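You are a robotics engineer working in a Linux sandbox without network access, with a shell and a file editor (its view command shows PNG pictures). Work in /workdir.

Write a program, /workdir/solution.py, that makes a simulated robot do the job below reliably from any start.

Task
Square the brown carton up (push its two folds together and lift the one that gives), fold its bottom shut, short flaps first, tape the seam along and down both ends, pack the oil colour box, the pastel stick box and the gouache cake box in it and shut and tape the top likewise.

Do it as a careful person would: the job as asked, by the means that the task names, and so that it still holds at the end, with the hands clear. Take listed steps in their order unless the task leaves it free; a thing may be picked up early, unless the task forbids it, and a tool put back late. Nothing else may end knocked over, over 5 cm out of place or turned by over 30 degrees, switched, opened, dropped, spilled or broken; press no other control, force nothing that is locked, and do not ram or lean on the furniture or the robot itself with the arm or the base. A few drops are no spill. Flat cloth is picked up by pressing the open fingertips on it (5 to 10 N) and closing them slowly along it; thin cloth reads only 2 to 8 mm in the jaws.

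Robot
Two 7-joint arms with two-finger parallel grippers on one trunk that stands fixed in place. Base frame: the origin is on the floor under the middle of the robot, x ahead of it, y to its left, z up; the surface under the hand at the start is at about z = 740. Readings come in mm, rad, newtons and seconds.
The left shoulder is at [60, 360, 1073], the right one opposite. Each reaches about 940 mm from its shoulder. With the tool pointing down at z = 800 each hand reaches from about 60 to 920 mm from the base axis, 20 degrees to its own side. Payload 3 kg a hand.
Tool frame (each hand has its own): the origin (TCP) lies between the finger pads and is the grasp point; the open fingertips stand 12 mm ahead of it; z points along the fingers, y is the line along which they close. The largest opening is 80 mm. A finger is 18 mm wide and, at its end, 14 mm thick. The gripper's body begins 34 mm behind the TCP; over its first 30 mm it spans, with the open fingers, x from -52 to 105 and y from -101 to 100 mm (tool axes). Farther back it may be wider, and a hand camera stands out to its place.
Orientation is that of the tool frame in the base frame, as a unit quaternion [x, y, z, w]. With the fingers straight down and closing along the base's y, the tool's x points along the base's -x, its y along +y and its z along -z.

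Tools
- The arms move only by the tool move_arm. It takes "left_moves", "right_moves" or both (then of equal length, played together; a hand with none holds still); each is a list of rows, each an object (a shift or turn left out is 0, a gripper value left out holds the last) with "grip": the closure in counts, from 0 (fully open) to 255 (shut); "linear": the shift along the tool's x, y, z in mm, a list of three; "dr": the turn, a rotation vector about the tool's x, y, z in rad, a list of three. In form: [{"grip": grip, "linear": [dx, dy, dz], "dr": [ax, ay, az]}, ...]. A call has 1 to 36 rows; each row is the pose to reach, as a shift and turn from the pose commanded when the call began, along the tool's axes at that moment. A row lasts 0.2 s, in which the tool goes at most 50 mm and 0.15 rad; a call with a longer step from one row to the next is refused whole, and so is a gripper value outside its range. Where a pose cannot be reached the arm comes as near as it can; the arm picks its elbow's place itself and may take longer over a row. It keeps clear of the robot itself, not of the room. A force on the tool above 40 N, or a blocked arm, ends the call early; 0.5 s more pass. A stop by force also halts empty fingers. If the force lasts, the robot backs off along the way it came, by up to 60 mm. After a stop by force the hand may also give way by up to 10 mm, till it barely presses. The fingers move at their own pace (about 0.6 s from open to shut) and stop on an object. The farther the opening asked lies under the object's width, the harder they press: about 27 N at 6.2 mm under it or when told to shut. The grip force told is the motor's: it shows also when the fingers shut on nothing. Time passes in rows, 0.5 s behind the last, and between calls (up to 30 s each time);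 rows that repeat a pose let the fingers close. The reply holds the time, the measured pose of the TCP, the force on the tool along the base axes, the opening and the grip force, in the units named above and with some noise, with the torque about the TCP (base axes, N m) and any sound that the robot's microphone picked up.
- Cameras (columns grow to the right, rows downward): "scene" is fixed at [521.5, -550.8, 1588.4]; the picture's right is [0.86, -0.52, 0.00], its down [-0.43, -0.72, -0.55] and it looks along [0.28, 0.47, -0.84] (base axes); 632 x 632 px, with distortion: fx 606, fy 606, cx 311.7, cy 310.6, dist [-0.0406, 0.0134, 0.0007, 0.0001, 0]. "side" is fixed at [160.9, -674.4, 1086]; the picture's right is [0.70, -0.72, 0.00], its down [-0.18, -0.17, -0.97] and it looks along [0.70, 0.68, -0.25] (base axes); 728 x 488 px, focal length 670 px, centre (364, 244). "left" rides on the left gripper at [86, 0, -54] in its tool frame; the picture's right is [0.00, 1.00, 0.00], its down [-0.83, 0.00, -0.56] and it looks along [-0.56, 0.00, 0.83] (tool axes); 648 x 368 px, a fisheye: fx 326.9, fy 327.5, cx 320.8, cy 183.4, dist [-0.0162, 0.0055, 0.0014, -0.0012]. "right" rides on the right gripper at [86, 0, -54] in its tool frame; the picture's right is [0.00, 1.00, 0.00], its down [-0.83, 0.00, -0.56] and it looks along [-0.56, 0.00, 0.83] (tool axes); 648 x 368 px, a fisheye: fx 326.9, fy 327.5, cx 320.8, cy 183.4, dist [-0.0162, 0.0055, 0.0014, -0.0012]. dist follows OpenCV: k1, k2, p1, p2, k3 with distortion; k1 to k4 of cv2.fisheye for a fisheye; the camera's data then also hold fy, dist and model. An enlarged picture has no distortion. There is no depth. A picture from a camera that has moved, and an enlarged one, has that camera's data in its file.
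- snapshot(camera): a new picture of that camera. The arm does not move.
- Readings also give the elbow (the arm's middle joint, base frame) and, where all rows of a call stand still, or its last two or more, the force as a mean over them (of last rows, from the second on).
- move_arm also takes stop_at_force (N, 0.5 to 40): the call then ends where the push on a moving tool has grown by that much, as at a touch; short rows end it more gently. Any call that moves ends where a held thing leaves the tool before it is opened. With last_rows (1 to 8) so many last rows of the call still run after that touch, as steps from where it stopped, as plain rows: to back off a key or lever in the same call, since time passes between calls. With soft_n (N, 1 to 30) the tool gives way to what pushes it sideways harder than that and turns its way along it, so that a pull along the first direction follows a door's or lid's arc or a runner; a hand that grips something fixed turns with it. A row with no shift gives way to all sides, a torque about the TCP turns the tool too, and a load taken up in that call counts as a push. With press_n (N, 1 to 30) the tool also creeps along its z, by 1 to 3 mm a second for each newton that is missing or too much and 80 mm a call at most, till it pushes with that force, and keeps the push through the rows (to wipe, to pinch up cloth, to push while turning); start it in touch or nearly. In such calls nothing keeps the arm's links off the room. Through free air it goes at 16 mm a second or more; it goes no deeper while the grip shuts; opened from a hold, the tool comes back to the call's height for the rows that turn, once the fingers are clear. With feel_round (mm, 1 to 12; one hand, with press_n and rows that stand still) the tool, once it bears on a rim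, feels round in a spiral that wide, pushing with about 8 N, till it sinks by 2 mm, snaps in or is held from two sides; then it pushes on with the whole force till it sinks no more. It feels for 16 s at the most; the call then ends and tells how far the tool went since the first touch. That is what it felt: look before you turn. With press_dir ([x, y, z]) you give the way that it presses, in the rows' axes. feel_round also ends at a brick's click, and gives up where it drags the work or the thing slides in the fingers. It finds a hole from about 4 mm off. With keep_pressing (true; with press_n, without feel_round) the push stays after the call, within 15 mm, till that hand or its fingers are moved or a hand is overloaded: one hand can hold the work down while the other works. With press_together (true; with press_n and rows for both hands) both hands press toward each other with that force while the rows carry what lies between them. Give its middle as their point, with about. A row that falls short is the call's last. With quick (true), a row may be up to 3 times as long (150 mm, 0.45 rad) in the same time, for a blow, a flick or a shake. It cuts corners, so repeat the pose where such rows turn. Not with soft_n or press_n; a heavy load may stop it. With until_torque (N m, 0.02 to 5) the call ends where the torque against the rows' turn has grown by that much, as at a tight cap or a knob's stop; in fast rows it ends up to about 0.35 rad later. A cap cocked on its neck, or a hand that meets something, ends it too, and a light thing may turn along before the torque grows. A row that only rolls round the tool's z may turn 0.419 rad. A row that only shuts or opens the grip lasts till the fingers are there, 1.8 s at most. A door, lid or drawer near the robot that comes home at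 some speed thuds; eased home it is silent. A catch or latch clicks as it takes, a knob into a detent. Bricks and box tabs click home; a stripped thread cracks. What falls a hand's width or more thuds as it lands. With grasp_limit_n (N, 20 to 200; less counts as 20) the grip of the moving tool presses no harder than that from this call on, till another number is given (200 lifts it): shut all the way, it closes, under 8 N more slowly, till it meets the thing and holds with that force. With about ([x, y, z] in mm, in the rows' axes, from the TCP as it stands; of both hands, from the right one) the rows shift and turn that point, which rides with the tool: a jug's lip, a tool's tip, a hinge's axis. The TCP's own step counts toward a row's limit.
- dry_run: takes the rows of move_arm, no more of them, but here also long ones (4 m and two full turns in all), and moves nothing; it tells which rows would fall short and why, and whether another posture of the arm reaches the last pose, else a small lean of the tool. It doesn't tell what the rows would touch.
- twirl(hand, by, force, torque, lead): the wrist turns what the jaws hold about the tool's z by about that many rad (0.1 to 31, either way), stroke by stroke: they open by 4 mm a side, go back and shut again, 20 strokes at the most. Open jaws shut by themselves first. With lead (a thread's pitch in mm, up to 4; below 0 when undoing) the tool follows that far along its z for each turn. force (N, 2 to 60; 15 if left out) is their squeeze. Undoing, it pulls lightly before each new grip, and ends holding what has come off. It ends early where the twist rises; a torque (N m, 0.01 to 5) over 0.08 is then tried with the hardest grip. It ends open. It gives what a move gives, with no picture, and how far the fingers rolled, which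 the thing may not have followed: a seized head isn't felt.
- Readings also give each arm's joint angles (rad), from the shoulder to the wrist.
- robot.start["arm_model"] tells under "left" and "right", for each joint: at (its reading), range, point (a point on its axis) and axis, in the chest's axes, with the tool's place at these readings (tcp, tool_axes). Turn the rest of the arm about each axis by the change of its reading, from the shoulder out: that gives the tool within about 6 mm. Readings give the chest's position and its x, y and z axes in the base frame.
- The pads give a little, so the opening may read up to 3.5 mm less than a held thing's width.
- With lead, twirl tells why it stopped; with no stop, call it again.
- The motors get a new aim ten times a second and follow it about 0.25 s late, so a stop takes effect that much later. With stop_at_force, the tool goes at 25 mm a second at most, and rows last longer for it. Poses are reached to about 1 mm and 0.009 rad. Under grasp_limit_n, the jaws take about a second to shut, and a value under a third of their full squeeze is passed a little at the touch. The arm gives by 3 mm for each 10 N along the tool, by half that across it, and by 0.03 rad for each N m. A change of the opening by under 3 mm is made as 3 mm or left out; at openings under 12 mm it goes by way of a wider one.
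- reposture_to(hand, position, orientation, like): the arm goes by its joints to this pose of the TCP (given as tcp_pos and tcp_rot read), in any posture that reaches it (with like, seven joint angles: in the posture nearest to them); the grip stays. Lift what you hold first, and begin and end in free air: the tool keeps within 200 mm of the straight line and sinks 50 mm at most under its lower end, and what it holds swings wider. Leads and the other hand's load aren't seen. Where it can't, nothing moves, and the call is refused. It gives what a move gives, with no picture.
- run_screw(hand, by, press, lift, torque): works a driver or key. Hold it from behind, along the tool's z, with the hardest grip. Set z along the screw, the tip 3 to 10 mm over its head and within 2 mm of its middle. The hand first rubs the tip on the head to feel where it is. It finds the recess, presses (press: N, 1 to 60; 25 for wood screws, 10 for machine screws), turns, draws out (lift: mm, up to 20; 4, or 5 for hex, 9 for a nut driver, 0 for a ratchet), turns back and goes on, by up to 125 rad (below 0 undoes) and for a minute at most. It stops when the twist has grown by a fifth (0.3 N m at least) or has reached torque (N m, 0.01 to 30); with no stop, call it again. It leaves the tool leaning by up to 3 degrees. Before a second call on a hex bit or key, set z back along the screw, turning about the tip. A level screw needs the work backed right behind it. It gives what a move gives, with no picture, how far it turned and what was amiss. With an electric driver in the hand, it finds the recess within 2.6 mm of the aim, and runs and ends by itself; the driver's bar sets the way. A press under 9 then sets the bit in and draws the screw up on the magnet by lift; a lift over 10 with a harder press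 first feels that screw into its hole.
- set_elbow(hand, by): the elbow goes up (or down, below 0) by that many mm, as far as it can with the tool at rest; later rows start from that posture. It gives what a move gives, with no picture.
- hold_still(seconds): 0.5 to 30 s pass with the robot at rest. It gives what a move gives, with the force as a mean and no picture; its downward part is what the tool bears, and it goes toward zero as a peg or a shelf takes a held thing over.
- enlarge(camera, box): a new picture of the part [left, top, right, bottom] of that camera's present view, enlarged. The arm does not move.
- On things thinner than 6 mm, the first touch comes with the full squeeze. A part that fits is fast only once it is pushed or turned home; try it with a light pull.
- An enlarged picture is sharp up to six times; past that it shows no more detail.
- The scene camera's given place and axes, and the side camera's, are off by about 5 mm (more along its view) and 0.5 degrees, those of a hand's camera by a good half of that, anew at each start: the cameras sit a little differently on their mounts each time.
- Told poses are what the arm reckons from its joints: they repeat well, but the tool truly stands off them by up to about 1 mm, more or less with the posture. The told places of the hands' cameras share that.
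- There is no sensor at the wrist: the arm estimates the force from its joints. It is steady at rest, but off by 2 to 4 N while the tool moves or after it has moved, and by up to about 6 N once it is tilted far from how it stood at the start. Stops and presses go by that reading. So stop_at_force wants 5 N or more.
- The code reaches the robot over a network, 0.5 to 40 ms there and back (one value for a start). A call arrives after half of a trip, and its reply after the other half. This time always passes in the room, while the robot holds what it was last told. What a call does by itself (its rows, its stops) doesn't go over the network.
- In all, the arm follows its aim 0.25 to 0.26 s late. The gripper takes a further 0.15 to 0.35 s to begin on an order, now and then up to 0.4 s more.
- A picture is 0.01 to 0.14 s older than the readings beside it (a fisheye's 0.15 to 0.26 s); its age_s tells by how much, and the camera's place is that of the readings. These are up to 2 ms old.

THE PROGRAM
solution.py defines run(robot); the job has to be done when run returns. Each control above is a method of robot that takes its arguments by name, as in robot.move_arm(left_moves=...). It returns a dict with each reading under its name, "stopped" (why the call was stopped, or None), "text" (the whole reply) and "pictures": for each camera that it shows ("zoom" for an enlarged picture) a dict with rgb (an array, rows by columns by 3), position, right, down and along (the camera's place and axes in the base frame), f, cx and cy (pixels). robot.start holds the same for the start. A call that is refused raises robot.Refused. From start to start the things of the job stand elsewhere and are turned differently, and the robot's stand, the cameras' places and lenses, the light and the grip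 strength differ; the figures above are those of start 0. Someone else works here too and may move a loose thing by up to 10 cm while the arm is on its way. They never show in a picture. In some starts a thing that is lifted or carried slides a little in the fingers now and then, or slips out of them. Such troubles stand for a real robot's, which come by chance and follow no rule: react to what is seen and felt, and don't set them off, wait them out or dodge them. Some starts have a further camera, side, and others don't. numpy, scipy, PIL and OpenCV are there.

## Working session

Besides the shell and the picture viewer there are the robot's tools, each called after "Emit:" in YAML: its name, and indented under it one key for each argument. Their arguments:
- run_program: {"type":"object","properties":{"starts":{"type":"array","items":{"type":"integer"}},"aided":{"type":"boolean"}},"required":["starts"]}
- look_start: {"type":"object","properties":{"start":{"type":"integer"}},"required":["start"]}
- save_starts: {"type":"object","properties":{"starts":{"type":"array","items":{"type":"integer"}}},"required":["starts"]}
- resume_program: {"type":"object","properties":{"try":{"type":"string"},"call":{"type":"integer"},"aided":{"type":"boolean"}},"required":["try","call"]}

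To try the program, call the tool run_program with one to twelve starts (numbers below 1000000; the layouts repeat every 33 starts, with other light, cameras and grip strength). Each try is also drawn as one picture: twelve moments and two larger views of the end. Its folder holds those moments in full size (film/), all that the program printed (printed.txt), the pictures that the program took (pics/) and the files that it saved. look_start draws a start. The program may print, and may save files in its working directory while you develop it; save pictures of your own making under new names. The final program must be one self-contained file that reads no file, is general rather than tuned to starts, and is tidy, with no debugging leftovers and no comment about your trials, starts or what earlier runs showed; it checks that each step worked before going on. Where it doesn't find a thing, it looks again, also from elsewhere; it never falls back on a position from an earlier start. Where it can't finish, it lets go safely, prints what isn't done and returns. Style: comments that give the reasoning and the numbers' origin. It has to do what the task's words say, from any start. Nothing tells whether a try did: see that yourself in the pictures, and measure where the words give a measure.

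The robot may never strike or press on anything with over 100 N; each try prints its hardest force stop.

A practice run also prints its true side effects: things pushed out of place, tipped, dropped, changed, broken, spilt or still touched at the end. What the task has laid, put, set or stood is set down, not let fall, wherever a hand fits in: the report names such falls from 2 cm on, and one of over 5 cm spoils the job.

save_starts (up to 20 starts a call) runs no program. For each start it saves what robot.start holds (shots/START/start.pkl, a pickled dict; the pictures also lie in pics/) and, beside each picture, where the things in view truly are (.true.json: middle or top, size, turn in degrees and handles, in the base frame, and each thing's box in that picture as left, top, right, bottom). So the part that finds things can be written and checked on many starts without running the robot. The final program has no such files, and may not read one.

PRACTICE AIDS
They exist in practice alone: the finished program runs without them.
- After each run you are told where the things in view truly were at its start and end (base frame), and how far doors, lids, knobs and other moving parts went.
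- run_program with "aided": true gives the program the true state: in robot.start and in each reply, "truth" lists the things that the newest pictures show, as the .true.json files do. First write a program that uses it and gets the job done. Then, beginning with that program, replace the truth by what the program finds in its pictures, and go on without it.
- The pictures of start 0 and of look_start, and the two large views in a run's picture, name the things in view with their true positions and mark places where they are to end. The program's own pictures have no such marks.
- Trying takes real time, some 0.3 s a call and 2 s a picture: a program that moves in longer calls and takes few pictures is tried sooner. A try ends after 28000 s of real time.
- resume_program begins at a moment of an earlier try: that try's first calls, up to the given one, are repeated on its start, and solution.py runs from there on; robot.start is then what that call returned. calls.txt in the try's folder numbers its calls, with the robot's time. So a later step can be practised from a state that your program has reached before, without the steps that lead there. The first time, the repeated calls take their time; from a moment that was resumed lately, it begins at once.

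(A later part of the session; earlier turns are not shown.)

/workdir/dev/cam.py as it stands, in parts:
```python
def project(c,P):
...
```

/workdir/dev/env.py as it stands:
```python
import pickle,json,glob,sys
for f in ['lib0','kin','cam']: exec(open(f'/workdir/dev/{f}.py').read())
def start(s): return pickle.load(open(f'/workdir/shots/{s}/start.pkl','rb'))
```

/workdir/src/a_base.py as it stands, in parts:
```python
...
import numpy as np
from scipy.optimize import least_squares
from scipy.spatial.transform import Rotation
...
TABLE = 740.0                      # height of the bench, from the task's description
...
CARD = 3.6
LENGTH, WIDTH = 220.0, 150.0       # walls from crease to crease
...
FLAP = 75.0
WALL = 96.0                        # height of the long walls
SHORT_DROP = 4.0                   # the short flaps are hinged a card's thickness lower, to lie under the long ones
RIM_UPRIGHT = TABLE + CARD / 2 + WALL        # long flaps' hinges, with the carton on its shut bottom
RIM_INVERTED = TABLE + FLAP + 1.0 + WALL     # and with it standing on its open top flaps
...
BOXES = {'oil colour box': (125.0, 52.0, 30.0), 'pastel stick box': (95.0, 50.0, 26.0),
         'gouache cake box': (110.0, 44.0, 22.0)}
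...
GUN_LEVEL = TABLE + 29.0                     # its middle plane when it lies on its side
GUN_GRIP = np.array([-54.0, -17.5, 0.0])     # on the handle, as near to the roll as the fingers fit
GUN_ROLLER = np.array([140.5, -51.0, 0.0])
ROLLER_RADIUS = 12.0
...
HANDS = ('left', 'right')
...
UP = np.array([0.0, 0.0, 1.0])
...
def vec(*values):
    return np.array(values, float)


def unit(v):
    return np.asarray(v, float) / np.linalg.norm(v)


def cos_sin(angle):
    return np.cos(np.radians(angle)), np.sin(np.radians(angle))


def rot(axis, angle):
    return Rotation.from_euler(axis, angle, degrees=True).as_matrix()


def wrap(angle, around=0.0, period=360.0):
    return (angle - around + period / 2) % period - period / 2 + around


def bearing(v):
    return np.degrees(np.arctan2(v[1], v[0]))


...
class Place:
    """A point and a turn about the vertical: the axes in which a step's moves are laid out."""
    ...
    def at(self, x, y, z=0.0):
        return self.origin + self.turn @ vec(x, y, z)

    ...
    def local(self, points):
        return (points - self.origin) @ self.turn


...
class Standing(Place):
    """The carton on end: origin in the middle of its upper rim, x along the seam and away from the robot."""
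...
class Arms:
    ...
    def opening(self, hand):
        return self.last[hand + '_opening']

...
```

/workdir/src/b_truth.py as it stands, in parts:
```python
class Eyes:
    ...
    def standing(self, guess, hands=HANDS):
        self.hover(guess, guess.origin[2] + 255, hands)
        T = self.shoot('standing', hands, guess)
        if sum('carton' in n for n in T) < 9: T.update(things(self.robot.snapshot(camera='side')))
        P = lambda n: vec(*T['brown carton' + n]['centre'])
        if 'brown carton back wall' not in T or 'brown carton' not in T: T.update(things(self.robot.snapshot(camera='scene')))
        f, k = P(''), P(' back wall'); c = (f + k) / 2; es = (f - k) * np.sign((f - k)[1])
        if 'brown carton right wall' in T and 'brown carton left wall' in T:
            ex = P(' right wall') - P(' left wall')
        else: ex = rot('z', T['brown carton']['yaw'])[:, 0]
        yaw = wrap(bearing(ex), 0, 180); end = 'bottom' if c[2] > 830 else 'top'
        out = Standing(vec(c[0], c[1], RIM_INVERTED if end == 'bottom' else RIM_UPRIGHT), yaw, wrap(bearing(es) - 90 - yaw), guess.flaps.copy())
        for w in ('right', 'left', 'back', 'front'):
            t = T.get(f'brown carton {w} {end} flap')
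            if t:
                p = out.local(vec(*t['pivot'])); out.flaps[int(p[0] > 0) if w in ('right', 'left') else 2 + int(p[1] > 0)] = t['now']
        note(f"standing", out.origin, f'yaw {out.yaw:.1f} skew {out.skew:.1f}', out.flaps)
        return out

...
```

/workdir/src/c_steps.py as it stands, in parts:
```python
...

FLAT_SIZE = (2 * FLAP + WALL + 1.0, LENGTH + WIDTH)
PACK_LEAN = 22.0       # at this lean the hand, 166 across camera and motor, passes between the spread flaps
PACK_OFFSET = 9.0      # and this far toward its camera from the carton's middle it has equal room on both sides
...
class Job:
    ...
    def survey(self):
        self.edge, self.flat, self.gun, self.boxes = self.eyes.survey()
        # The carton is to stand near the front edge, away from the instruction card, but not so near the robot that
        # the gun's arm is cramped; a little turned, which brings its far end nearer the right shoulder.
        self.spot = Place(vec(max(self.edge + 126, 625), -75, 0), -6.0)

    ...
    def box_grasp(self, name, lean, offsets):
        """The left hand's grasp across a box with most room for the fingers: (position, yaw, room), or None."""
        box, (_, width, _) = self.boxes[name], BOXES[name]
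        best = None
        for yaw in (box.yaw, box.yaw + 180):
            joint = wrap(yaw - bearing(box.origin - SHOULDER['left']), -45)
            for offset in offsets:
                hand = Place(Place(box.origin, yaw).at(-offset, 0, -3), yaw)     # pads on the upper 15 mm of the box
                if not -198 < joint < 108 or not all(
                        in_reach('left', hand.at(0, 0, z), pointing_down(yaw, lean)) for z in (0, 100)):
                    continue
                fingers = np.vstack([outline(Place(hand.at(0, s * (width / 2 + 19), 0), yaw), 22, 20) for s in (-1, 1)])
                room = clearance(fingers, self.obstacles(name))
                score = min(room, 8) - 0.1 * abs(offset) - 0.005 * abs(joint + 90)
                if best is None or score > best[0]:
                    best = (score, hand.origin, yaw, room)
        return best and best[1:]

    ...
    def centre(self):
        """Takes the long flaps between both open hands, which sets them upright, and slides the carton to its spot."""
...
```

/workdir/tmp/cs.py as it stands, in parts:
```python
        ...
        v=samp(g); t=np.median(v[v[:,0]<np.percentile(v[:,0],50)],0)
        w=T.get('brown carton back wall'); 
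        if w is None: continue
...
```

View /workdir/tmp/a.png

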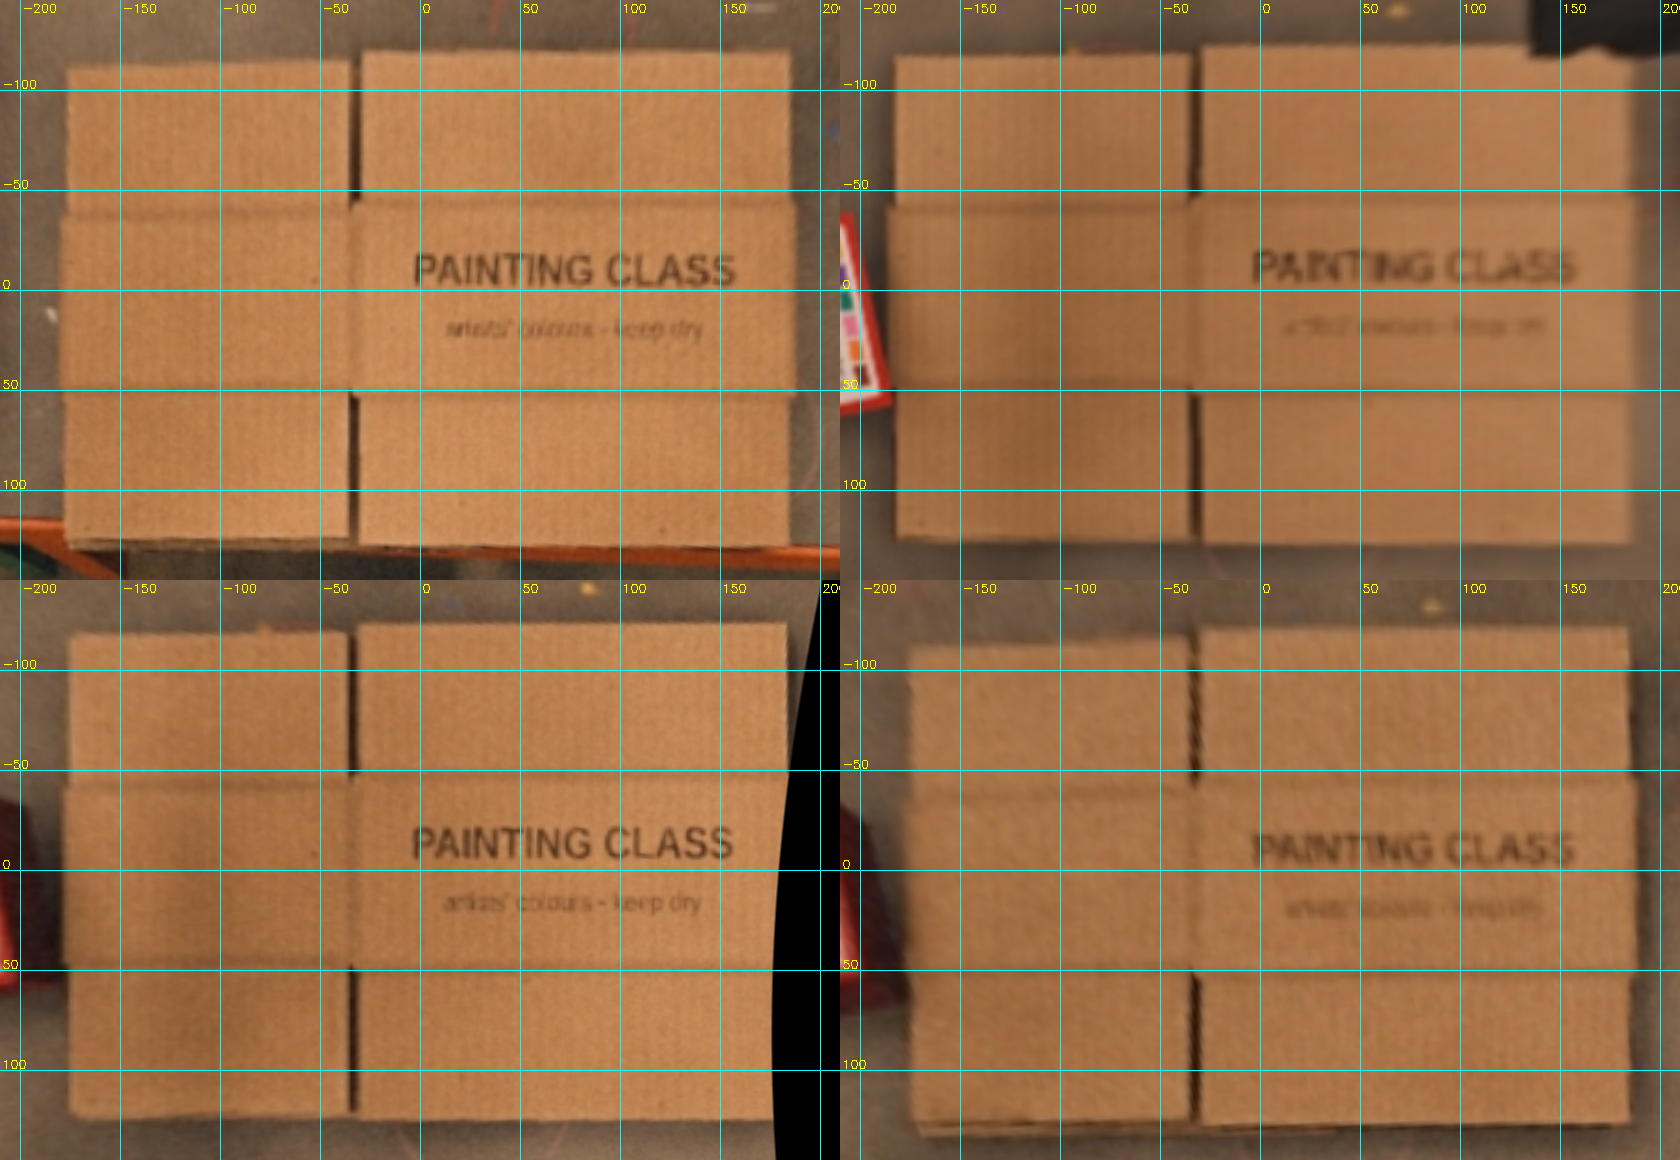

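```bash
cd /workdir; cat > tmp/col.py <<'E'
exec(open('/workdir/dev/env.py').read())
np.set_printoptions(precision=2,suppress=True,linewidth=200)
from collections import defaultdict
D=defaultdict(list); B={'oil colour box':(125,52,30),'pastel stick box':(95,50,26),'gouache cake box':(110,44,22)}
sets=[]
for s in range(33):
    T={}
    for f in glob.glob(f'shots/{s}/pics/*.true.json'):
        j=json.load(open(f)); T.update({t['name']:t for t in (j if isinstance(j,list) else j['things'])})
    st=start(s); sets+=[(s,T,st['pictures'][h]) for h in ('left','right')]
for r,s in (('063_start0',0),('063_start18',18),('063_start26',26),('063_start27',27),('044_start23',23)):
    O=[pickle.load(open(f,'rb')) for f in sorted(glob.glob(f'runs/{r}/obs/*survey.pkl'))]; T={}
    for o in O: T.update(o['truth'])
    sets+=[(s,T,p) for o in O for p in o['pics']]
E=[550,450,450,450,500,450,550,450,500,550,500,500,450,500,550,450,500,500,450,550,450,500,500,500,550,500,550,450,500,450,550,500,450]
for s,T,p in sets:
    lg=np.log(cv2.GaussianBlur(p['rgb'].astype(np.float32),(0,0),.8)+4); im=np.dstack([lg.mean(2),-np.diff(lg,axis=2)])
    def sm(P):
        uv=project(p,P).round().astype(int); ok=(uv[:,0]>5)&(uv[:,0]<640)&(uv[:,1]>3)&(uv[:,1]<260)
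        return np.median(im[uv[ok,1],uv[ok,0]],0) if ok.sum()>max(5,.15*len(P)) else None
    g=np.stack(np.meshgrid(np.arange(E[s]+15,E[s]+350,15.),np.arange(-650,500,15.),[740.]),-1).reshape(-1,3)
    c=T.get('brown carton')
    if not c: continue
    R=Rz(c['yaw']+90); O=np.array([*c['centre'][:2],750])+R@[0,-75,0]; l=(g-O)@R; ins=(abs(l[:,0])<135)&(abs(l[:,1])<200)
    tb=sm(g[~ins])
    if tb is None: continue
    D['table abs'].append(tb); cast=tb-[0,.13,.21]
    def add(k,P):
        v=sm(P)
        if v is not None: D[k].append(v-cast)
    add('card',g[(abs(l[:,0])<110)&(abs(l[:,1])<170)]+[0,0,10])
    add('rim',np.array([[E[s]+1,y,738] for y in range(-500,250,10)]))
    for n,(L,W,H) in B.items():
        if n in T:
            R=Rz(T[n]['yaw']); O=np.array([*T[n]['centre'][:2],740+H])
            add(n,O+np.array([[x,y,0] for x in (-L/2+4,L/2-4) for y in np.linspace(-W/2+4,W/2-4,8)])@R.T)
            add('label',O+np.array([[x,y,0] for x in np.linspace(-L/2+12,L/2-12,12) for y in np.linspace(-W/2+9,W/2-9,8)])@R.T)
    if 'red tape gun' in T:
        t=T['red tape gun']; R=Rz(t['yaw']); O=np.array([*t['centre'][:2],794]); a=np.linspace(0,6.2,20)
        for k,r in (('roll',46),('hub',25)): add(k,O+np.c_[34+r*np.cos(a),10+r*np.sin(a),0*a]@R.T)
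        add('handle',O+np.array([[x,-17.5,-12] for x in range(-145,-35,8)])@R.T)
for k,v in D.items():
    v=np.array(v); print(f'{k:18s}',len(v),*[np.percentile(v[:,i],[0,5,50,95,100]) for i in range(3)])
E
python3 tmp/col.py
```

```text
table abs          94 [4.29 4.42 4.61 4.84 5.01] [0.05 0.09 0.15 0.23 0.25] [0.13 0.14 0.22 0.27 0.31]
card               92 [0.09 0.13 0.24 0.32 0.39] [0.22 0.23 0.27 0.3  0.3 ] [0.29 0.31 0.4  0.45 0.45]
rim                83 [-0.8  -0.6  -0.1   0.11  0.25] [0.11 0.29 0.56 0.77 0.82] [0.23 0.35 0.52 0.97 1.05]
oil colour box     81 [-0.46 -0.37 -0.02  0.44  0.75] [-0.9  -0.67 -0.17  0.08  0.12] [-0.6  -0.55 -0.28  0.06  0.15]
label              233 [0.32 0.38 0.56 0.76 0.9 ] [-0.02  0.01  0.04  0.09  0.17] [-0.04  0.02  0.06  0.1   0.11]
pastel stick box   83 [-0.67 -0.36  0.03  0.63  0.91] [0.02 0.13 0.54 1.07 1.2 ] [-0.05  0.06  0.19  0.31  0.41]
gouache cake box   71 [-0.75 -0.41  0.03  0.52  0.67] [-0.67 -0.64 -0.21  0.05  0.08] [0.08 0.12 0.26 0.49 0.55]
roll               28 [-0.6  -0.51 -0.17  0.02  0.17] [0.42 0.48 0.54 0.6  0.62] [0.59 0.91 1.27 1.71 2.1 ]
hub                27 [-0.57 -0.52 -0.3  -0.12  0.04] [0.88 1.08 1.22 1.39 1.41] [0.17 0.26 0.39 0.58 0.64]
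handle             25 [-0.41 -0.35 -0.13 -0.    0.02] [0.9  0.91 1.05 1.2  1.21] [0.18 0.19 0.23 0.33 0.34]
```

```bash
cd /workdir
cat > src/b_sight.py <<'E'


# ---------------------------------------------------------------- pictures

# Colours are (log R/G, log G/B), which light and shade leave as they are; the values are measured in white light.
BENCH_COLOUR = vec(0.13, 0.21)
HUES = {'blue': vec(-0.75, -0.6), 'red': vec(1.1, 0.22), 'green': vec(-0.7, 0.4), 'orange': vec(0.54, 1.27),
        'rim': vec(0.7, 0.65)}
BOX_HUES = dict(zip(BOXES, ('blue', 'red', 'green')))


@dataclass
class Camera:
    """What has been learnt about a hand's camera."""
    mount: np.ndarray = field(default_factory=lambda: np.zeros(6))    # its true shift and turn, in its own axes
    cast: np.ndarray = field(default_factory=lambda: np.zeros(2))     # its colour cast


class View:
    """One picture of a hand's camera."""

    def __init__(self, picture, opening, camera):
        self.picture, self.camera = picture, camera
        self.position = np.array(picture['position'], float)
        self.axes = np.column_stack([picture[axis] for axis in ('right', 'down', 'along')])
        log = np.log(cv2.GaussianBlur(picture['rgb'].astype(np.float32), (0, 0), 0.8) + 4)
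        self.light, self.colour = log.mean(axis=2), -np.diff(log, axis=2)
        layers = np.dstack([self.light, self.colour])
        self.slopes = [cv2.Sobel(layers, -1, dx, 1 - dx, scale=1 / 8) for dx in (1, 0)]
        # The fingers stand in the picture's lowest quarter, 1.4 pixels to either side for each mm of the opening.
        v, u = np.indices(self.light.shape)
        u, v = u - picture['cx'], v - picture['cy']
        self.clear = (((v < 78) | (np.abs(u) < 1.4 * opening - 8)) & (np.hypot(u, v) < 330)).astype(np.float32)
        self.clear[:2] = self.clear[-2:] = self.clear[:, :2] = self.clear[:, -2:] = 0

    def project(self, points, mount=None):
        mount, lens = self.camera.mount if mount is None else mount, self.picture
        p = ((points - self.position) @ self.axes - mount[:3]) @ Rotation.from_rotvec(np.radians(mount[3:])).as_matrix()
        radius = np.hypot(p[..., 0], p[..., 1]) + 1e-9
        angle = np.arctan2(radius, p[..., 2])
        scale = angle * np.polyval([*lens['dist'][3::-1], 1], angle ** 2) / radius
        return p[..., :2] * scale[..., None] * (lens['f'], lens['fy']) + (lens['cx'], lens['cy'])

    @staticmethod
    def sample(image, pixels):
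        return cv2.remap(image, pixels.astype(np.float32), None, cv2.INTER_LINEAR)

    def likeness(self, kind):
        """From 0 to 1, how much each pixel looks like card, like a white label, or like one of the hues."""
        colour = self.colour - self.camera.cast
        red, yellow = colour[..., 0], colour[..., 1]
        if kind == 'card':            # the two add up to 0.34 on the bench, to 0.67 on card and to more in its shade
            score = np.minimum((red + yellow - 0.42) / 0.14, np.minimum(red - 0.1, yellow - 0.6 * red) / 0.08)
        elif kind == 'white':
            score = np.minimum(0.26 - np.abs(red) - np.abs(yellow), self.light - np.median(self.light) - 0.1) / 0.1
        else:
            hue = unit(HUES[kind])
            least = max(BENCH_COLOUR @ hue, 0) * 1.5      # the bench and the card are warm themselves
            score = (colour @ hue - 1.5 * np.abs(colour @ (-hue[1], hue[0])) - least) / 0.25
        return np.clip(score, 0, 1).astype(np.float32)


class Plan:
    """A map of a level plane, to which all views add what they see of it."""
    CELL = 3.0

    def __init__(self, views, centre, reach):
        x, y = np.meshgrid(*(c + np.arange(-r, r, self.CELL) for c, r in zip(centre, reach)), indexing='ij')
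        self.points = np.dstack([x, y, np.full_like(x, centre[2])])
        self.views = [(view, view.project(self.points)) for view in views]

    def layer(self, kind):
        seen = sum(view.sample(view.clear, pixels) for view, pixels in self.views)
        return sum(view.sample(view.likeness(kind) * view.clear, pixels) for view, pixels in self.views) / np.maximum(seen, 1)

    def match(self, pattern, size, period):
        """Slides and turns a pattern over the map: its best Place and score.

        pattern(x, y) lists (kind, weight, region); the score adds up each kind's mean over its region by the weights.
        """
        cells = np.arange(-int(size / self.CELL), int(size / self.CELL) + 1) * self.CELL
        x, y = np.meshgrid(cells, cells, indexing='ij')
        layers = {kind: self.layer(kind) for kind, _, _ in pattern(x, y)}
        best = (None, -np.inf)
        for yaw in np.arange(-period / 2, period / 2, 5.0):
            cos, sin = cos_sin(yaw)
            kernels = dict.fromkeys(layers, 0)
            for kind, weight, region in pattern(cos * x + sin * y, cos * y - sin * x):
                kernels[kind] += weight * region / region.sum()
            score = sum(cv2.filter2D(layers[kind], -1, kernels[kind], borderType=cv2.BORDER_CONSTANT) for kind in layers)
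            cell = np.unravel_index(np.argmax(score), score.shape)
            if score[cell] > best[1]:
                best = (Place(self.points[cell], yaw), score[cell])
        return best


def within(x, y, length, width):
    return (np.abs(x) < length / 2) & (np.abs(y) < width / 2)


# ---------------------------------------------------------------- shapes, and fitting them to pictures

@dataclass
class Shape:
    edges: np.ndarray                                                       # pairs of points
    faces: np.ndarray = field(default_factory=lambda: np.zeros((0, 4, 3)))  # parallelograms that hide what is behind

    def __add__(self, other):
        return Shape(np.concatenate([self.edges, other.edges]), np.concatenate([self.faces, other.faces]))

    def moved(self, origin, rotation):
        return Shape(origin + self.edges @ rotation.T, origin + self.faces @ rotation.T)

    def points(self, count):
        """That many points along each edge."""
        k = (np.arange(count)[:, None] + 0.5) / count
        return self.edges[:, None, 0] * (1 - k) + self.edges[:, None, 1] * k

    def hides(self, points, eye):
        corner, u, v = self.faces[:, 0], self.faces[:, 1] - self.faces[:, 0], self.faces[:, 3] - self.faces[:, 0]
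        to_face = np.linalg.inv(np.stack([u, v, np.cross(u, v) / np.linalg.norm(np.cross(u, v), axis=1)[:, None]], 2))
        start = np.einsum('fij,fj->fi', to_face, eye - corner)
        rays = np.einsum('fij,...j->...fi', to_face, points - eye)
        crosses = start[:, 2] * (start + rays)[..., 2] < -0.5 * np.abs(start[:, 2])      # and ends 0.5 mm behind it
        hit = start[:, :2] - rays[..., :2] * (start[:, 2] / np.where(crosses, rays[..., 2], 1))[..., None]
        return (crosses & (np.abs(hit - 0.5) < 0.5).all(axis=-1)).any(axis=-1)


def sides(polygons):
    polygons = np.asarray(polygons, float)
    return np.stack([polygons, np.roll(polygons, -1, axis=-2)], axis=-2).reshape(-1, 2, 3)


def rectangle(length, width):
    return vec((1, 1, 0), (-1, 1, 0), (-1, -1, 0), (1, -1, 0)) * vec(length, width, 0) / 2


def carton_shape(skew, upper, lower):
    """Both faces of the walls and flaps, in the axes of Standing; the flaps' angles are in its order."""
    along, across = vec(LENGTH / 2, 0, 0), rot('z', skew) @ vec(0, WIDTH / 2, 0)
    faces = []
    for middle, half, drop, top, bottom in zip((-along, along, -across, across), (across, across, along, along),
                                               (SHORT_DROP, SHORT_DROP, 0, 0), upper, lower):
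        out = unit(vec(half[1], -half[0], 0))
        out *= np.sign(out @ middle)
        middle, slotted = middle + out * CARD / 2, half - 3 * unit(half)
        panels = [(middle - drop * UP, (2 * drop - WALL) * UP, half)]
        for hinge, way, (cos, sin) in ((-drop, UP, cos_sin(top)), (drop - WALL, -UP, cos_sin(bottom))):
            panels.append((middle + hinge * UP, FLAP * (cos * way - sin * out), slotted))
        for hinge, reach, side in panels:
            corners = vec(hinge - side, hinge + side, hinge + side + reach, hinge - side + reach)
            normal = unit(np.cross(side, reach)) * CARD / 2
            faces += [corners + normal, corners - normal]
    return Shape(sides(faces), np.array(faces))


def standing_shape(values, rim):
    """The carton on end, from x, y, yaw, skew and the four upper flaps' angles."""
    lower = np.full(4, 90 if rim == RIM_UPRIGHT else 0)
    return carton_shape(values[3], values[4:8], lower).moved(vec(*values[:2], rim), rot('z', values[2]))


def sleeve_shape(values):
    """The carton on a long wall, from that wall's x, y and yaw and the angle to which it is open, 2 when flat."""
    cos, sin = cos_sin(values[3])
    shape = carton_shape(90 - values[3], np.zeros(4), np.zeros(4))
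    shape = shape.moved(vec(WALL / 2, -WIDTH / 2 * cos, CARD + WIDTH / 2 * sin), np.roll(np.eye(3), 1, axis=0))
    return shape.moved(vec(*values[:2], TABLE), rot('z', values[2]))


def box_shape(values, name):
    """A box's top and the label on it, which leaves a border of 7."""
    length, width, height = BOXES[name]
    top = Shape(sides([rectangle(length, width), rectangle(length - 13, width - 12)]))
    return top.moved(vec(*values[:2], TABLE + height), rot('z', values[2]))


def gun_shape(values):
    """The outer and inner rim of the roll, and the two sides of the handle."""
    circle = np.column_stack([*cos_sin(np.arange(0, 360, 30)), np.zeros(12)]) * 1.023      # its chords' mean radius is 1
    handle = [[(x, GUN_GRIP[1] + y, 8), (x + 55, GUN_GRIP[1] + y, 8)] for x in (-148, -90) for y in (-11.5, 11.5)]
    shape = Shape(np.concatenate([sides([GUN_ROLL + 54 * circle, GUN_ROLL + 38.5 * circle]), handle]))
    return shape.moved(vec(*values[:2], GUN_LEVEL), rot('z', values[2]))


PIECES = 5       # each edge is looked for in so many pieces


def edge_profiles(view, shape, reach):
    """For each piece of an edge that is in sight: which it is, its normal and its length in the picture, and how
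    plain an edge (0 to 1) the picture has there at each whole offset along that normal, out to `reach` pixels."""
    pixels = view.project(shape.points(PIECES * 4)).reshape(-1, 4, 2)
    run = pixels[:, 3] - pixels[:, 0]
    length = np.linalg.norm(run, axis=1) + 1e-9
    seen = (view.sample(view.clear, pixels).min(axis=1) > 0.99) & (length > 1)
    seen[seen] = ~shape.hides(shape.points(PIECES).reshape(-1, 3)[seen], view.position)
    pieces = np.flatnonzero(seen)
    if not len(pieces):
        return pieces, np.zeros((0, 2)), np.zeros(0), np.zeros((0, 2 * reach + 1))
    normals = run[seen, ::-1] * (-1, 1) / length[seen, None]
    probes = pixels[seen][:, None] + np.arange(-reach, reach + 1)[:, None, None] * normals[:, None, None]
    along_u, along_v = (view.sample(slope, probes.reshape(len(pieces), -1, 2)).reshape(len(pieces), -1, 4, 3).mean(axis=2)
                        for slope in view.slopes)
    slope = np.linalg.norm(along_u * normals[:, :1, None] + along_v * normals[:, 1:, None], axis=2)
    return pieces, normals, length[seen], slope ** 2 / (slope ** 2 + 0.04 ** 2)     # grain makes about 0.01 a pixel


def support(views, shape, reach=1):
    """How well, from 0 to 1, the pictures bear out the shape's edges."""
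    profiles = [edge_profiles(view, shape, reach)[2:] for view in views]
    return sum(length @ plain.max(axis=1) for length, plain in profiles) / (sum(length.sum() for length, _ in profiles) + 50)


def fit(views, make_shape, start, slack, reaches=(10, 7, 5, 3, 3, 2), cameras=()):
    """Moves a shape's edges onto the pictures' (Gauss-Newton, with a narrowing search for each piece's edge).

    slack is how far each value may be off at the start. The mounts of the given cameras are fitted along with them.
    """
    count = len(start)
    start = np.concatenate([start, *(camera.mount for camera in cameras)])
    slack = np.concatenate([slack, *([2.5, 2.5, 4, 0.3, 0.3, 0.3] for _ in cameras)])
    values, nudges = start.copy(), 0.05 * np.eye(len(start))
    mounts = {id(camera): slice(count + 6 * i, count + 6 * i + 6) for i, camera in enumerate(cameras)}
    for reach in reaches:
        shape = make_shape(values[:count])
        middles = [make_shape((values + nudge)[:count]).points(PIECES).reshape(-1, 3) if nudge[:count].any()
                   else shape.points(PIECES).reshape(-1, 3) for nudge in (0 * values, *nudges)]
        rows = []
        for view in views:
            pieces, normals, length, plain = edge_profiles(view, shape, reach + 1)
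            before, middle, after = plain[:, :-2], plain[:, 1:-1], plain[:, 2:]
            offsets = np.arange(-reach, reach + 1)
            peaks = middle * (middle > before) * (middle >= after) * np.exp(-(offsets / reach) ** 2)
            best = np.arange(len(pieces)), peaks.argmax(axis=1)
            offset = offsets[best[1]] + (after - before)[best] / (2 * (2 * middle - before - after)[best].clip(1e-6))
            mount = mounts.get(id(view.camera))
            pixels = [view.project(points[pieces], None if mount is None else (values + nudge)[mount])
                      for points, nudge in zip(middles, (0 * values, *nudges))]
            slopes = np.einsum('vpi,pi->pv', np.array(pixels[1:]) - pixels[0], normals) / 0.05
            rows.append((slopes, offset.clip(-reach, reach), peaks[best] * np.minimum(length / 20, 1)))
        slopes, offset, weight = (np.concatenate(part) for part in zip(*rows))
        step = 0 * values
        for width in (reach, reach / 2, reach / 3, reach / 3):
            weighted = slopes.T * weight / (1 + ((offset - slopes @ step) / width) ** 2) ** 2
            step = np.linalg.solve(weighted @ slopes + np.diag(slack ** -2.0),
                                   weighted @ offset + (start - values) / slack ** 2)
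        values = values + step
        for camera in cameras:
            camera.mount = values[mounts[id(camera)]]
    return values[:count]


def match_outline(views, make_shape, start, steps):
    """Moves a shape until it covers most of what looks like card, and least else. It works from far off."""
    maps = [cv2.resize((view.likeness('card') - 0.5) * view.clear, None, fx=0.5, fy=0.5, interpolation=cv2.INTER_AREA)
            for view in views]

    def misfit(values):
        borders = Shape(sides(make_shape(values).faces[::2])).points(4).reshape(-1, 16, 3)
        total = 0.0
        for view, card in zip(views, maps):
            covered = np.zeros(card.shape, np.uint8)
            for border in view.project(borders):
                cv2.fillPoly(covered, [np.int32(border * 8)], 1, shift=4)
            total -= card[covered > 0].sum()
        return total

    simplex = np.vstack([start, start + np.diag(steps)])
    return minimize(misfit, start, method='Nelder-Mead',
                    options={'initial_simplex': simplex, 'xatol': 1.0, 'fatol': 20.0, 'maxfev': 200}).x


def as_values(place):
    return vec(*place.origin[:2], place.yaw)


def as_place(values, height):
    return Place(vec(*values[:2], height), values[2])


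# ---------------------------------------------------------------- finding the things

def learn_cast(views):
    """The commonest colour on the bench's plane is the bench's."""
    plan = Plan(views, vec(720, -50, TABLE), (170, 600))
    colours = np.concatenate([view.sample(view.colour, pixels)[view.sample(view.clear, pixels) > 0.99]
                              for view, pixels in plan.views])
    colour = np.percentile(colours, 30, axis=0)
    for _ in range(5):
        colour = np.median(colours[np.abs(colours - colour).max(axis=1) < 0.06], axis=0)
    return colour - BENCH_COLOUR


def find_rims(views):
    """The x of the bench's front edge and the y of its left end, from its orange edge band."""
    plan = Plan(views, vec(650, 100, TABLE), (300, 600))
    rim, x, y = plan.layer('rim'), plan.points[:, 0, 0], plan.points[0, :, 1]
    front = x[np.argmax(rim[:, y < 200].mean(axis=1))]
    left = y[np.argmax(rim[x > front + 20].mean(axis=0) * (y > 150))]
    return front, left


def find_box(views, name, centre, reach):
    """A white label in a border of the box's colour."""
    (length, width, height), hue = BOXES[name], BOX_HUES[name]

    def pattern(x, y):
        label = within(x, y, length - 14, width - 14)
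        return [(hue, 1, within(x, y, length, width) & ~label), (hue, -0.7, label), ('white', 0.5, label)]

    place, score = Plan(views, vec(*centre[:2], TABLE + height), reach).match(pattern, 70, 180)
    if score < 0.4:
        return None
    values = fit(views, lambda v: box_shape(v, name), as_values(place), vec(4, 4, 4), (5, 4, 3, 2))
    return as_place(values, TABLE + height)


def find_gun(views, centre, reach):
    """An orange roll on a red hub, with a red handle beside it."""
    def pattern(x, y):
        radius = np.hypot(x, y)
        return [('orange', 0.4, (radius > 40) & (radius < 54)), ('red', 0.3, radius < 37),
                ('red', 0.3, within(x + GUN_ROLL[0] + 90, y + GUN_ROLL[1] - GUN_GRIP[1], 120, 22))]

    roll, score = Plan(views, vec(*centre[:2], GUN_LEVEL + 20), reach).match(pattern, 190, 360)
    if score < 0.65:
        return None
    start = as_values(Place(roll.at(*-GUN_ROLL), roll.yaw))
    return as_place(fit(views, gun_shape, start, vec(6, 6, 5), (8, 6, 4, 3, 2)), GUN_LEVEL)


def find_flat(views):
    """The flat carton, as the values of sleeve_shape. The slots between its flaps tell which way round it lies."""
    def pattern(x, y):
        inside = within(x, y, *FLAT_SIZE)
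        return [('card', 1, inside), ('card', -0.5, within(x, y, FLAT_SIZE[0] + 40, FLAT_SIZE[1] + 40) & ~inside)]

    place, score = Plan(views, vec(720, -120, TABLE + 9), (380, 540)).match(pattern, 250, 180)
    if score < 0.55:
        return None
    ways = [Place(place.origin, place.yaw + turn) for turn in (0, 180)]
    fits = [fit(views, sleeve_shape, vec(*way.at(0, WIDTH / 2)[:2], wrap(way.yaw), 2), vec(8, 8, 4, 0.05)) for way in ways]
    return min(fits, key=lambda values: slot_brightness(views, values))


def slot_brightness(views, values):
    wall = as_place(values, TABLE + 11)
    slots = np.array([[wall.at(x, LENGTH / 2 - WIDTH + y) for y in np.arange(-6, 6.5)] for x in (-110, -90, -70, 70, 90, 110)])
    total = 0.0
    for view in views:
        pixels = view.project(slots)
        light = view.sample(view.light, pixels)[view.sample(view.clear, pixels).min(axis=1) > 0.99]
        total += (light.min(axis=1) - light.max(axis=1)).sum()
    return total


def find_sleeve(views, guess):
    """The opened carton on its long wall, as the values of sleeve_shape."""
    starts = [guess] + [match_outline(views, sleeve_shape, vec(*guess[:3], angle), vec(20, 20, 8, 10)) for angle in (25, 70)]
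    fits = [fit(views, sleeve_shape, start, vec(10, 10, 5, 6)) for start in starts]
    return max(fits, key=lambda values: support(views, sleeve_shape(values)))


def find_standing(views, guess):
    """The carton on end, and its support."""
    rim, flaps = guess.origin[2], np.array(guess.flaps, float)

    def shape(values):
        return standing_shape(values, rim)

    def settle(start):
        values = fit(views, shape, np.r_[start, flaps], vec(10, 10, 5, 5, 2, 2, 2, 2), (10, 7, 5))
        for index in range(4, 8):     # a flap may stand anywhere, so it is swung through its whole range
            tries = [np.where(np.arange(8) == index, angle, values) for angle in np.arange(-45, 100, 4.0)]
            values = max(tries, key=lambda v: support(views, shape(v), 2) - 1e-4 * abs(v[index] - flaps[index - 4]))
        values = fit(views, shape, values, vec(5, 5, 3, 3, 4, 4, 4, 4), (6, 4, 3, 2))
        return values, support(views, shape(values))

    start = np.r_[as_values(guess), guess.skew]
    rough = match_outline(views, lambda v: shape(np.r_[v, flaps]), start, vec(20, 20, 8, 8))
    values, score = max(map(settle, (start, rough)), key=lambda result: result[1])
    return Standing(vec(*values[:2], rim), values[2], values[3], values[4:]), score
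E
python3 - <<'E'
import re
p='/workdir/src/a_base.py'; s=open(p).read()
s=s.replace("from scipy.optimize import least_squares","from scipy.optimize import minimize")
s=s.replace("GUN_ROLLER = np.array([140.5, -51.0, 0.0])","GUN_ROLL = np.array([34.0, 10.0, 25.0])      # the middle of the roll's upper side\nGUN_ROLLER = np.array([140.5, -51.0, 0.0])")
s=s.replace("RIM_UPRIGHT =","FLAT_SIZE = (2 * FLAP + WALL, LENGTH + WIDTH)\nRIM_UPRIGHT =",1)
open(p,'w').write(s)
p='/workdir/src/c_steps.py'; s=open(p).read()
s=s.replace("FLAT_SIZE = (2 * FLAP + WALL + 1.0, LENGTH + WIDTH)\n","")
open(p,'w').write(s)
E
cat > dev/tv.py <<'E'
# offline test harness for the vision
import pickle,glob,sys,time,json
from PIL import Image
exec(open('/workdir/src/a_base.py').read()); exec(open('/workdir/src/b_sight.py').read())
np.set_printoptions(precision=1,suppress=True,linewidth=200)
def obs(run,kind='*'): return [(f.split('/')[-1][:-4],pickle.load(open(f,'rb'))) for f in sorted(glob.glob(f'/workdir/runs/{run}/obs/*_{kind}.pkl'))]
def views_of(o,cams): return [View(p,p.get('opening',80),cams[p['hand']]) for p in o['pics']]
def unplain(x):
    if isinstance(x, tuple) and len(x) == 3 and isinstance(x[0], str) and x[0] == '@': return globals()[x[1]](**x[2])
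    return x
def overlay(view,shape,scale=1.5,text=''):
    im=cv2.resize(view.picture['rgb'],None,fx=scale,fy=scale,interpolation=cv2.INTER_CUBIC)
    P=shape.points(20).reshape(-1,3); P=P[~shape.hides(P,view.position)]
    for u,v in (view.project(P)+.5)*scale-.5:
        if 0<=u<im.shape[1]-1 and 0<=v<im.shape[0]-1: im[int(round(v)),int(round(u))]=(0,255,255)
    cv2.putText(im,text,(3,14),0,.5,(255,255,0)); return im
def save(ims,cols,f='/workdir/tmp/a.png'):
    ims=list(ims)
    while len(ims)%cols: ims.append(0*ims[0])
    Image.fromarray(np.vstack([np.hstack(ims[i:i+cols]) for i in range(0,len(ims),cols)])).save(f)
def true_standing(T,guess):
    P=lambda n: vec(*T['brown carton'+n]['centre'])
    if 'brown carton' not in T or 'brown carton back wall' not in T: return None
    f,k=P(''),P(' back wall'); c=(f+k)/2; es=(f-k)*np.sign((f-k)[1])
    yaw=wrap(T['brown carton']['yaw'],0,180); end='bottom' if c[2]>830 else 'top'
    out=Standing(vec(c[0],c[1],RIM_INVERTED if end=='bottom' else RIM_UPRIGHT),yaw,wrap(bearing(es)-90-yaw),np.full(4,np.nan))
    for w in ('right','left','back','front'):
        t=T.get(f'brown carton {w} {end} flap')
        if t: p=out.local(vec(*t['pivot'])); out.flaps[int(p[0]>0) if w in ('right','left') else 2+int(p[1]>0)]=t['now']
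    return out
def sv(c): return np.r_[c.origin[:2],c.yaw,c.skew,c.flaps]
E
cat > tmp/t1.py <<'E'
exec(open('/workdir/dev/tv.py').read())
ims=[]
for run in ('063_start0','063_start18','063_start26','063_start27','044_start23'):
    cams={h:Camera() for h in HANDS}; O=[o for _,o in obs(run,'survey')]; T={}
    for o in O: T.update(o['truth'])
    t0=time.time(); V=[v for o in O for v in views_of(o,cams)]
    for c in cams.values(): c.cast=learn_cast([v for v in V if v.camera is c])
    print(run,[100*c.cast for c in cams.values()],find_rims(V))
    flat=find_flat(V); boxes={n:find_box(V,n,vec(720,50),(300,400)) for n in BOXES}; gun=find_gun(V,vec(720,-450),(300,400))
    c=T['brown carton']; tf=vec(*c['centre'][:2],c['yaw']+90); tv=lambda n: vec(*T[n]['centre'][:2],T[n]['yaw'])
    def rep(flat,b,g): print('  flat',flat[:3]-tf,'boxes',*[wrap(x-tv(n),0,180) for x,n in zip(b,BOXES)],'gun',g-tv('red tape gun'),f'{time.time()-t0:.1f}s')
    rep(flat,[as_values(b) for b in boxes.values()],as_values(gun))
    def allshape(v): 
        s=sleeve_shape(np.r_[v[:3],2])+gun_shape(v[3:6])
        for i,n in enumerate(BOXES): s=s+box_shape(v[6+3*i:9+3*i],n)
        return s
    v=fit(V,allshape,np.r_[flat[:3],as_values(gun),*[as_values(b) for b in boxes.values()]],np.full(15,5.),(6,5,4,3,3,2,2),list(cams.values()))
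    rep(v[:3],v[6:].reshape(3,3),v[3:6]); print('  ',[c.mount*[1,1,1,10,10,10] for c in cams.values()],support(V,allshape(v)))
    pickle.dump({h:c.__dict__ for h,c in cams.items()},open(f'tmp/cams_{run.split("_")[1]}.pkl','wb'))
    if run=='063_start27': ims=[overlay(w,allshape(v),1.4) for w in V]
save(ims,2)
E
python3 tmp/t1.py
```

```text
063_start0 [array([10.2,  2.9]), array([10.1,  4.8])] (np.float64(551.0), np.float64(460.0))
  flat [-2.  -2.7 -0. ] boxes [ 1.5 -3.4  0.6] [-3.4 -2.9 -0.3] [-4.8 -1.3  0.6] gun [-2.   4.4 -5.4] 4.5s
  flat [-0.4 -2.1 -0.4] boxes [ 0.9 -2.9 -0.1] [-1.6 -2.4 -0.2] [-1.7 -2.1  0.5] gun [-0.9  4.1 -5.7] 4.9s
   [array([ 0.8, -0.6, -0.3, -0.5,  0.2,  4.4]), array([ 0.8,  0.8, -2.7, -0.5,  0. ,  1.9])] 0.7683111002359533
063_start18 [array([5.4, 4.5]), array([5.8, 3.1])] (np.float64(449.0), np.float64(415.0))
  flat [-2.5 -0.6 -0.3] boxes [ 1.1 -4.7  3.1] [ 1.2 -1.7 -2.1] [ 1.3 -3.2 -0.7] gun [-1.3 -0.6  1.7] 3.8s
  flat [-1.5 -1.1 -0.4] boxes [ 1.3 -1.7  2.4] [-1.7 -2.5 -0.4] [ 1.2 -1.1 -0.5] gun [-1.  -1.6  2.3] 4.3s
   [array([ 0.6, -1.6,  2.3,  2.1,  1.6, -5.7]), array([-0.1,  0.1,  0.1, -1.3, -0.7,  1.8])] 0.7403820987663913
063_start26 [array([4.3, 6.9]), array([2.9, 3.9])] (np.float64(554.0), np.float64(367.0))Traceback (most recent call last):
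  File "/workdir/tmp/t1.py", line 12, in <module>
    rep(flat,[as_values(b) for b in boxes.values()],as_values(gun))
    ~~~^^^^^^^^^^^^^^^^^^^^^^^^^^^^^^^^^^^^^^^^^^^^^^^^^^^^^^^^^^^^
  File "/workdir/tmp/t1.py", line 11, in rep
    def rep(flat,b,g): print('  flat',flat[:3]-tf,'boxes',*[wrap(x-tv(n),0,180) for x,n in zip(b,BOXES)],'gun',g-tv('red tape gun'),f'{time.time()-t0:.1f}s')
                                                                                                                 ~~^^^^^^^^^^^^^^^^
  File "/workdir/tmp/t1.py", line 10, in <lambda>
    c=T['brown carton']; tf=vec(*c['centre'][:2],c['yaw']+90); tv=lambda n: vec(*T[n]['centre'][:2],T[n]['yaw'])
                                                                                 ~^^^
KeyError: 'red tape gun'
```

```bash
cd /workdir; sed -i "s/tv=lambda n: vec(\*T\[n\]\['centre'\]\[:2\],T\[n\]\['yaw'\])/tv=lambda n: vec(*T[n]['centre'][:2],T[n]['yaw']) if n in T else np.full(3,np.nan)/; s/if run=='063_start27'/if run=='063_start0'/" tmp/t1.py; python3 tmp/t1.py | tail -12
```

```text
063_start26 [array([4.3, 6.9]), array([2.9, 3.9])] (np.float64(554.0), np.float64(367.0))
  flat [-1.4 -0.5 -0.6] boxes [ 1.7 -2.   0.2] [-1.1 -1.9 -0.4] [-2.7  1.7 -0.1] gun [nan nan nan] 3.1s
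  flat [ 0.1 -0.3 -0.4] boxes [ 0.5 -0.7 -0.2] [-5.4  0.   0. ] [-6.9  1.7 -0.2] gun [nan nan nan] 3.4s
   [array([-0.5, -0.3,  2.4,  1.4, -3.2, -0.2]), array([ 3.4,  0.6, -0.7, -1.1,  1.8, -0.5])] 0.794439931487879
063_start27 [array([1.6, 1.4]), array([0.8, 0.7])] (np.float64(452.0), np.float64(412.0))
  flat [ 0.7 -0.   0.5] boxes [-3.  -5.8  1.3] [-1.9 -3.8  4.6] [-1.  -1.5 -1.2] gun [-1.8  5.8 -7.1] 3.1s
  flat [ 0.9 -0.2 -0.1] boxes [-2.2 -5.6  0.8] [-2.4 -2.7  0.8] [-0.9 -2.1 -0.6] gun [-2.1  5.7 -6.7] 3.5s
   [array([ 0. , -1.9,  3.6,  0.1, -0.7, -5.3]), array([ 1.3, -1.5, -3.4, -1.5, -1.9,  0.6])] 0.7436493193680932
044_start23 [array([7.3, 4.2]), array([ 1.9, -2.2])] (np.float64(500.0), np.float64(466.0))
  flat [-1.5 -0.5 -0.4] boxes [ 0.5  0.2 -1. ] [ 1.3 -0.4  1. ] [0.  0.4 0.3] gun [-2.6 -1.1 -6. ] 3.1s
  flat [ 0.4 -0.1 -0.1] boxes [ 0.9  0.3 -1. ] [ 0.2 -2.9 -0.4] [ 1.  -0.3 -0.5] gun [-1.8  5.2 -6.2] 3.6s
   [array([ 0.5, -0.5,  4.5, -0.9, -0.5, -0.8]), array([ 5. , -0.5,  2.1,  0.6,  2.7,  3.2])] 0.7346377448967553
```

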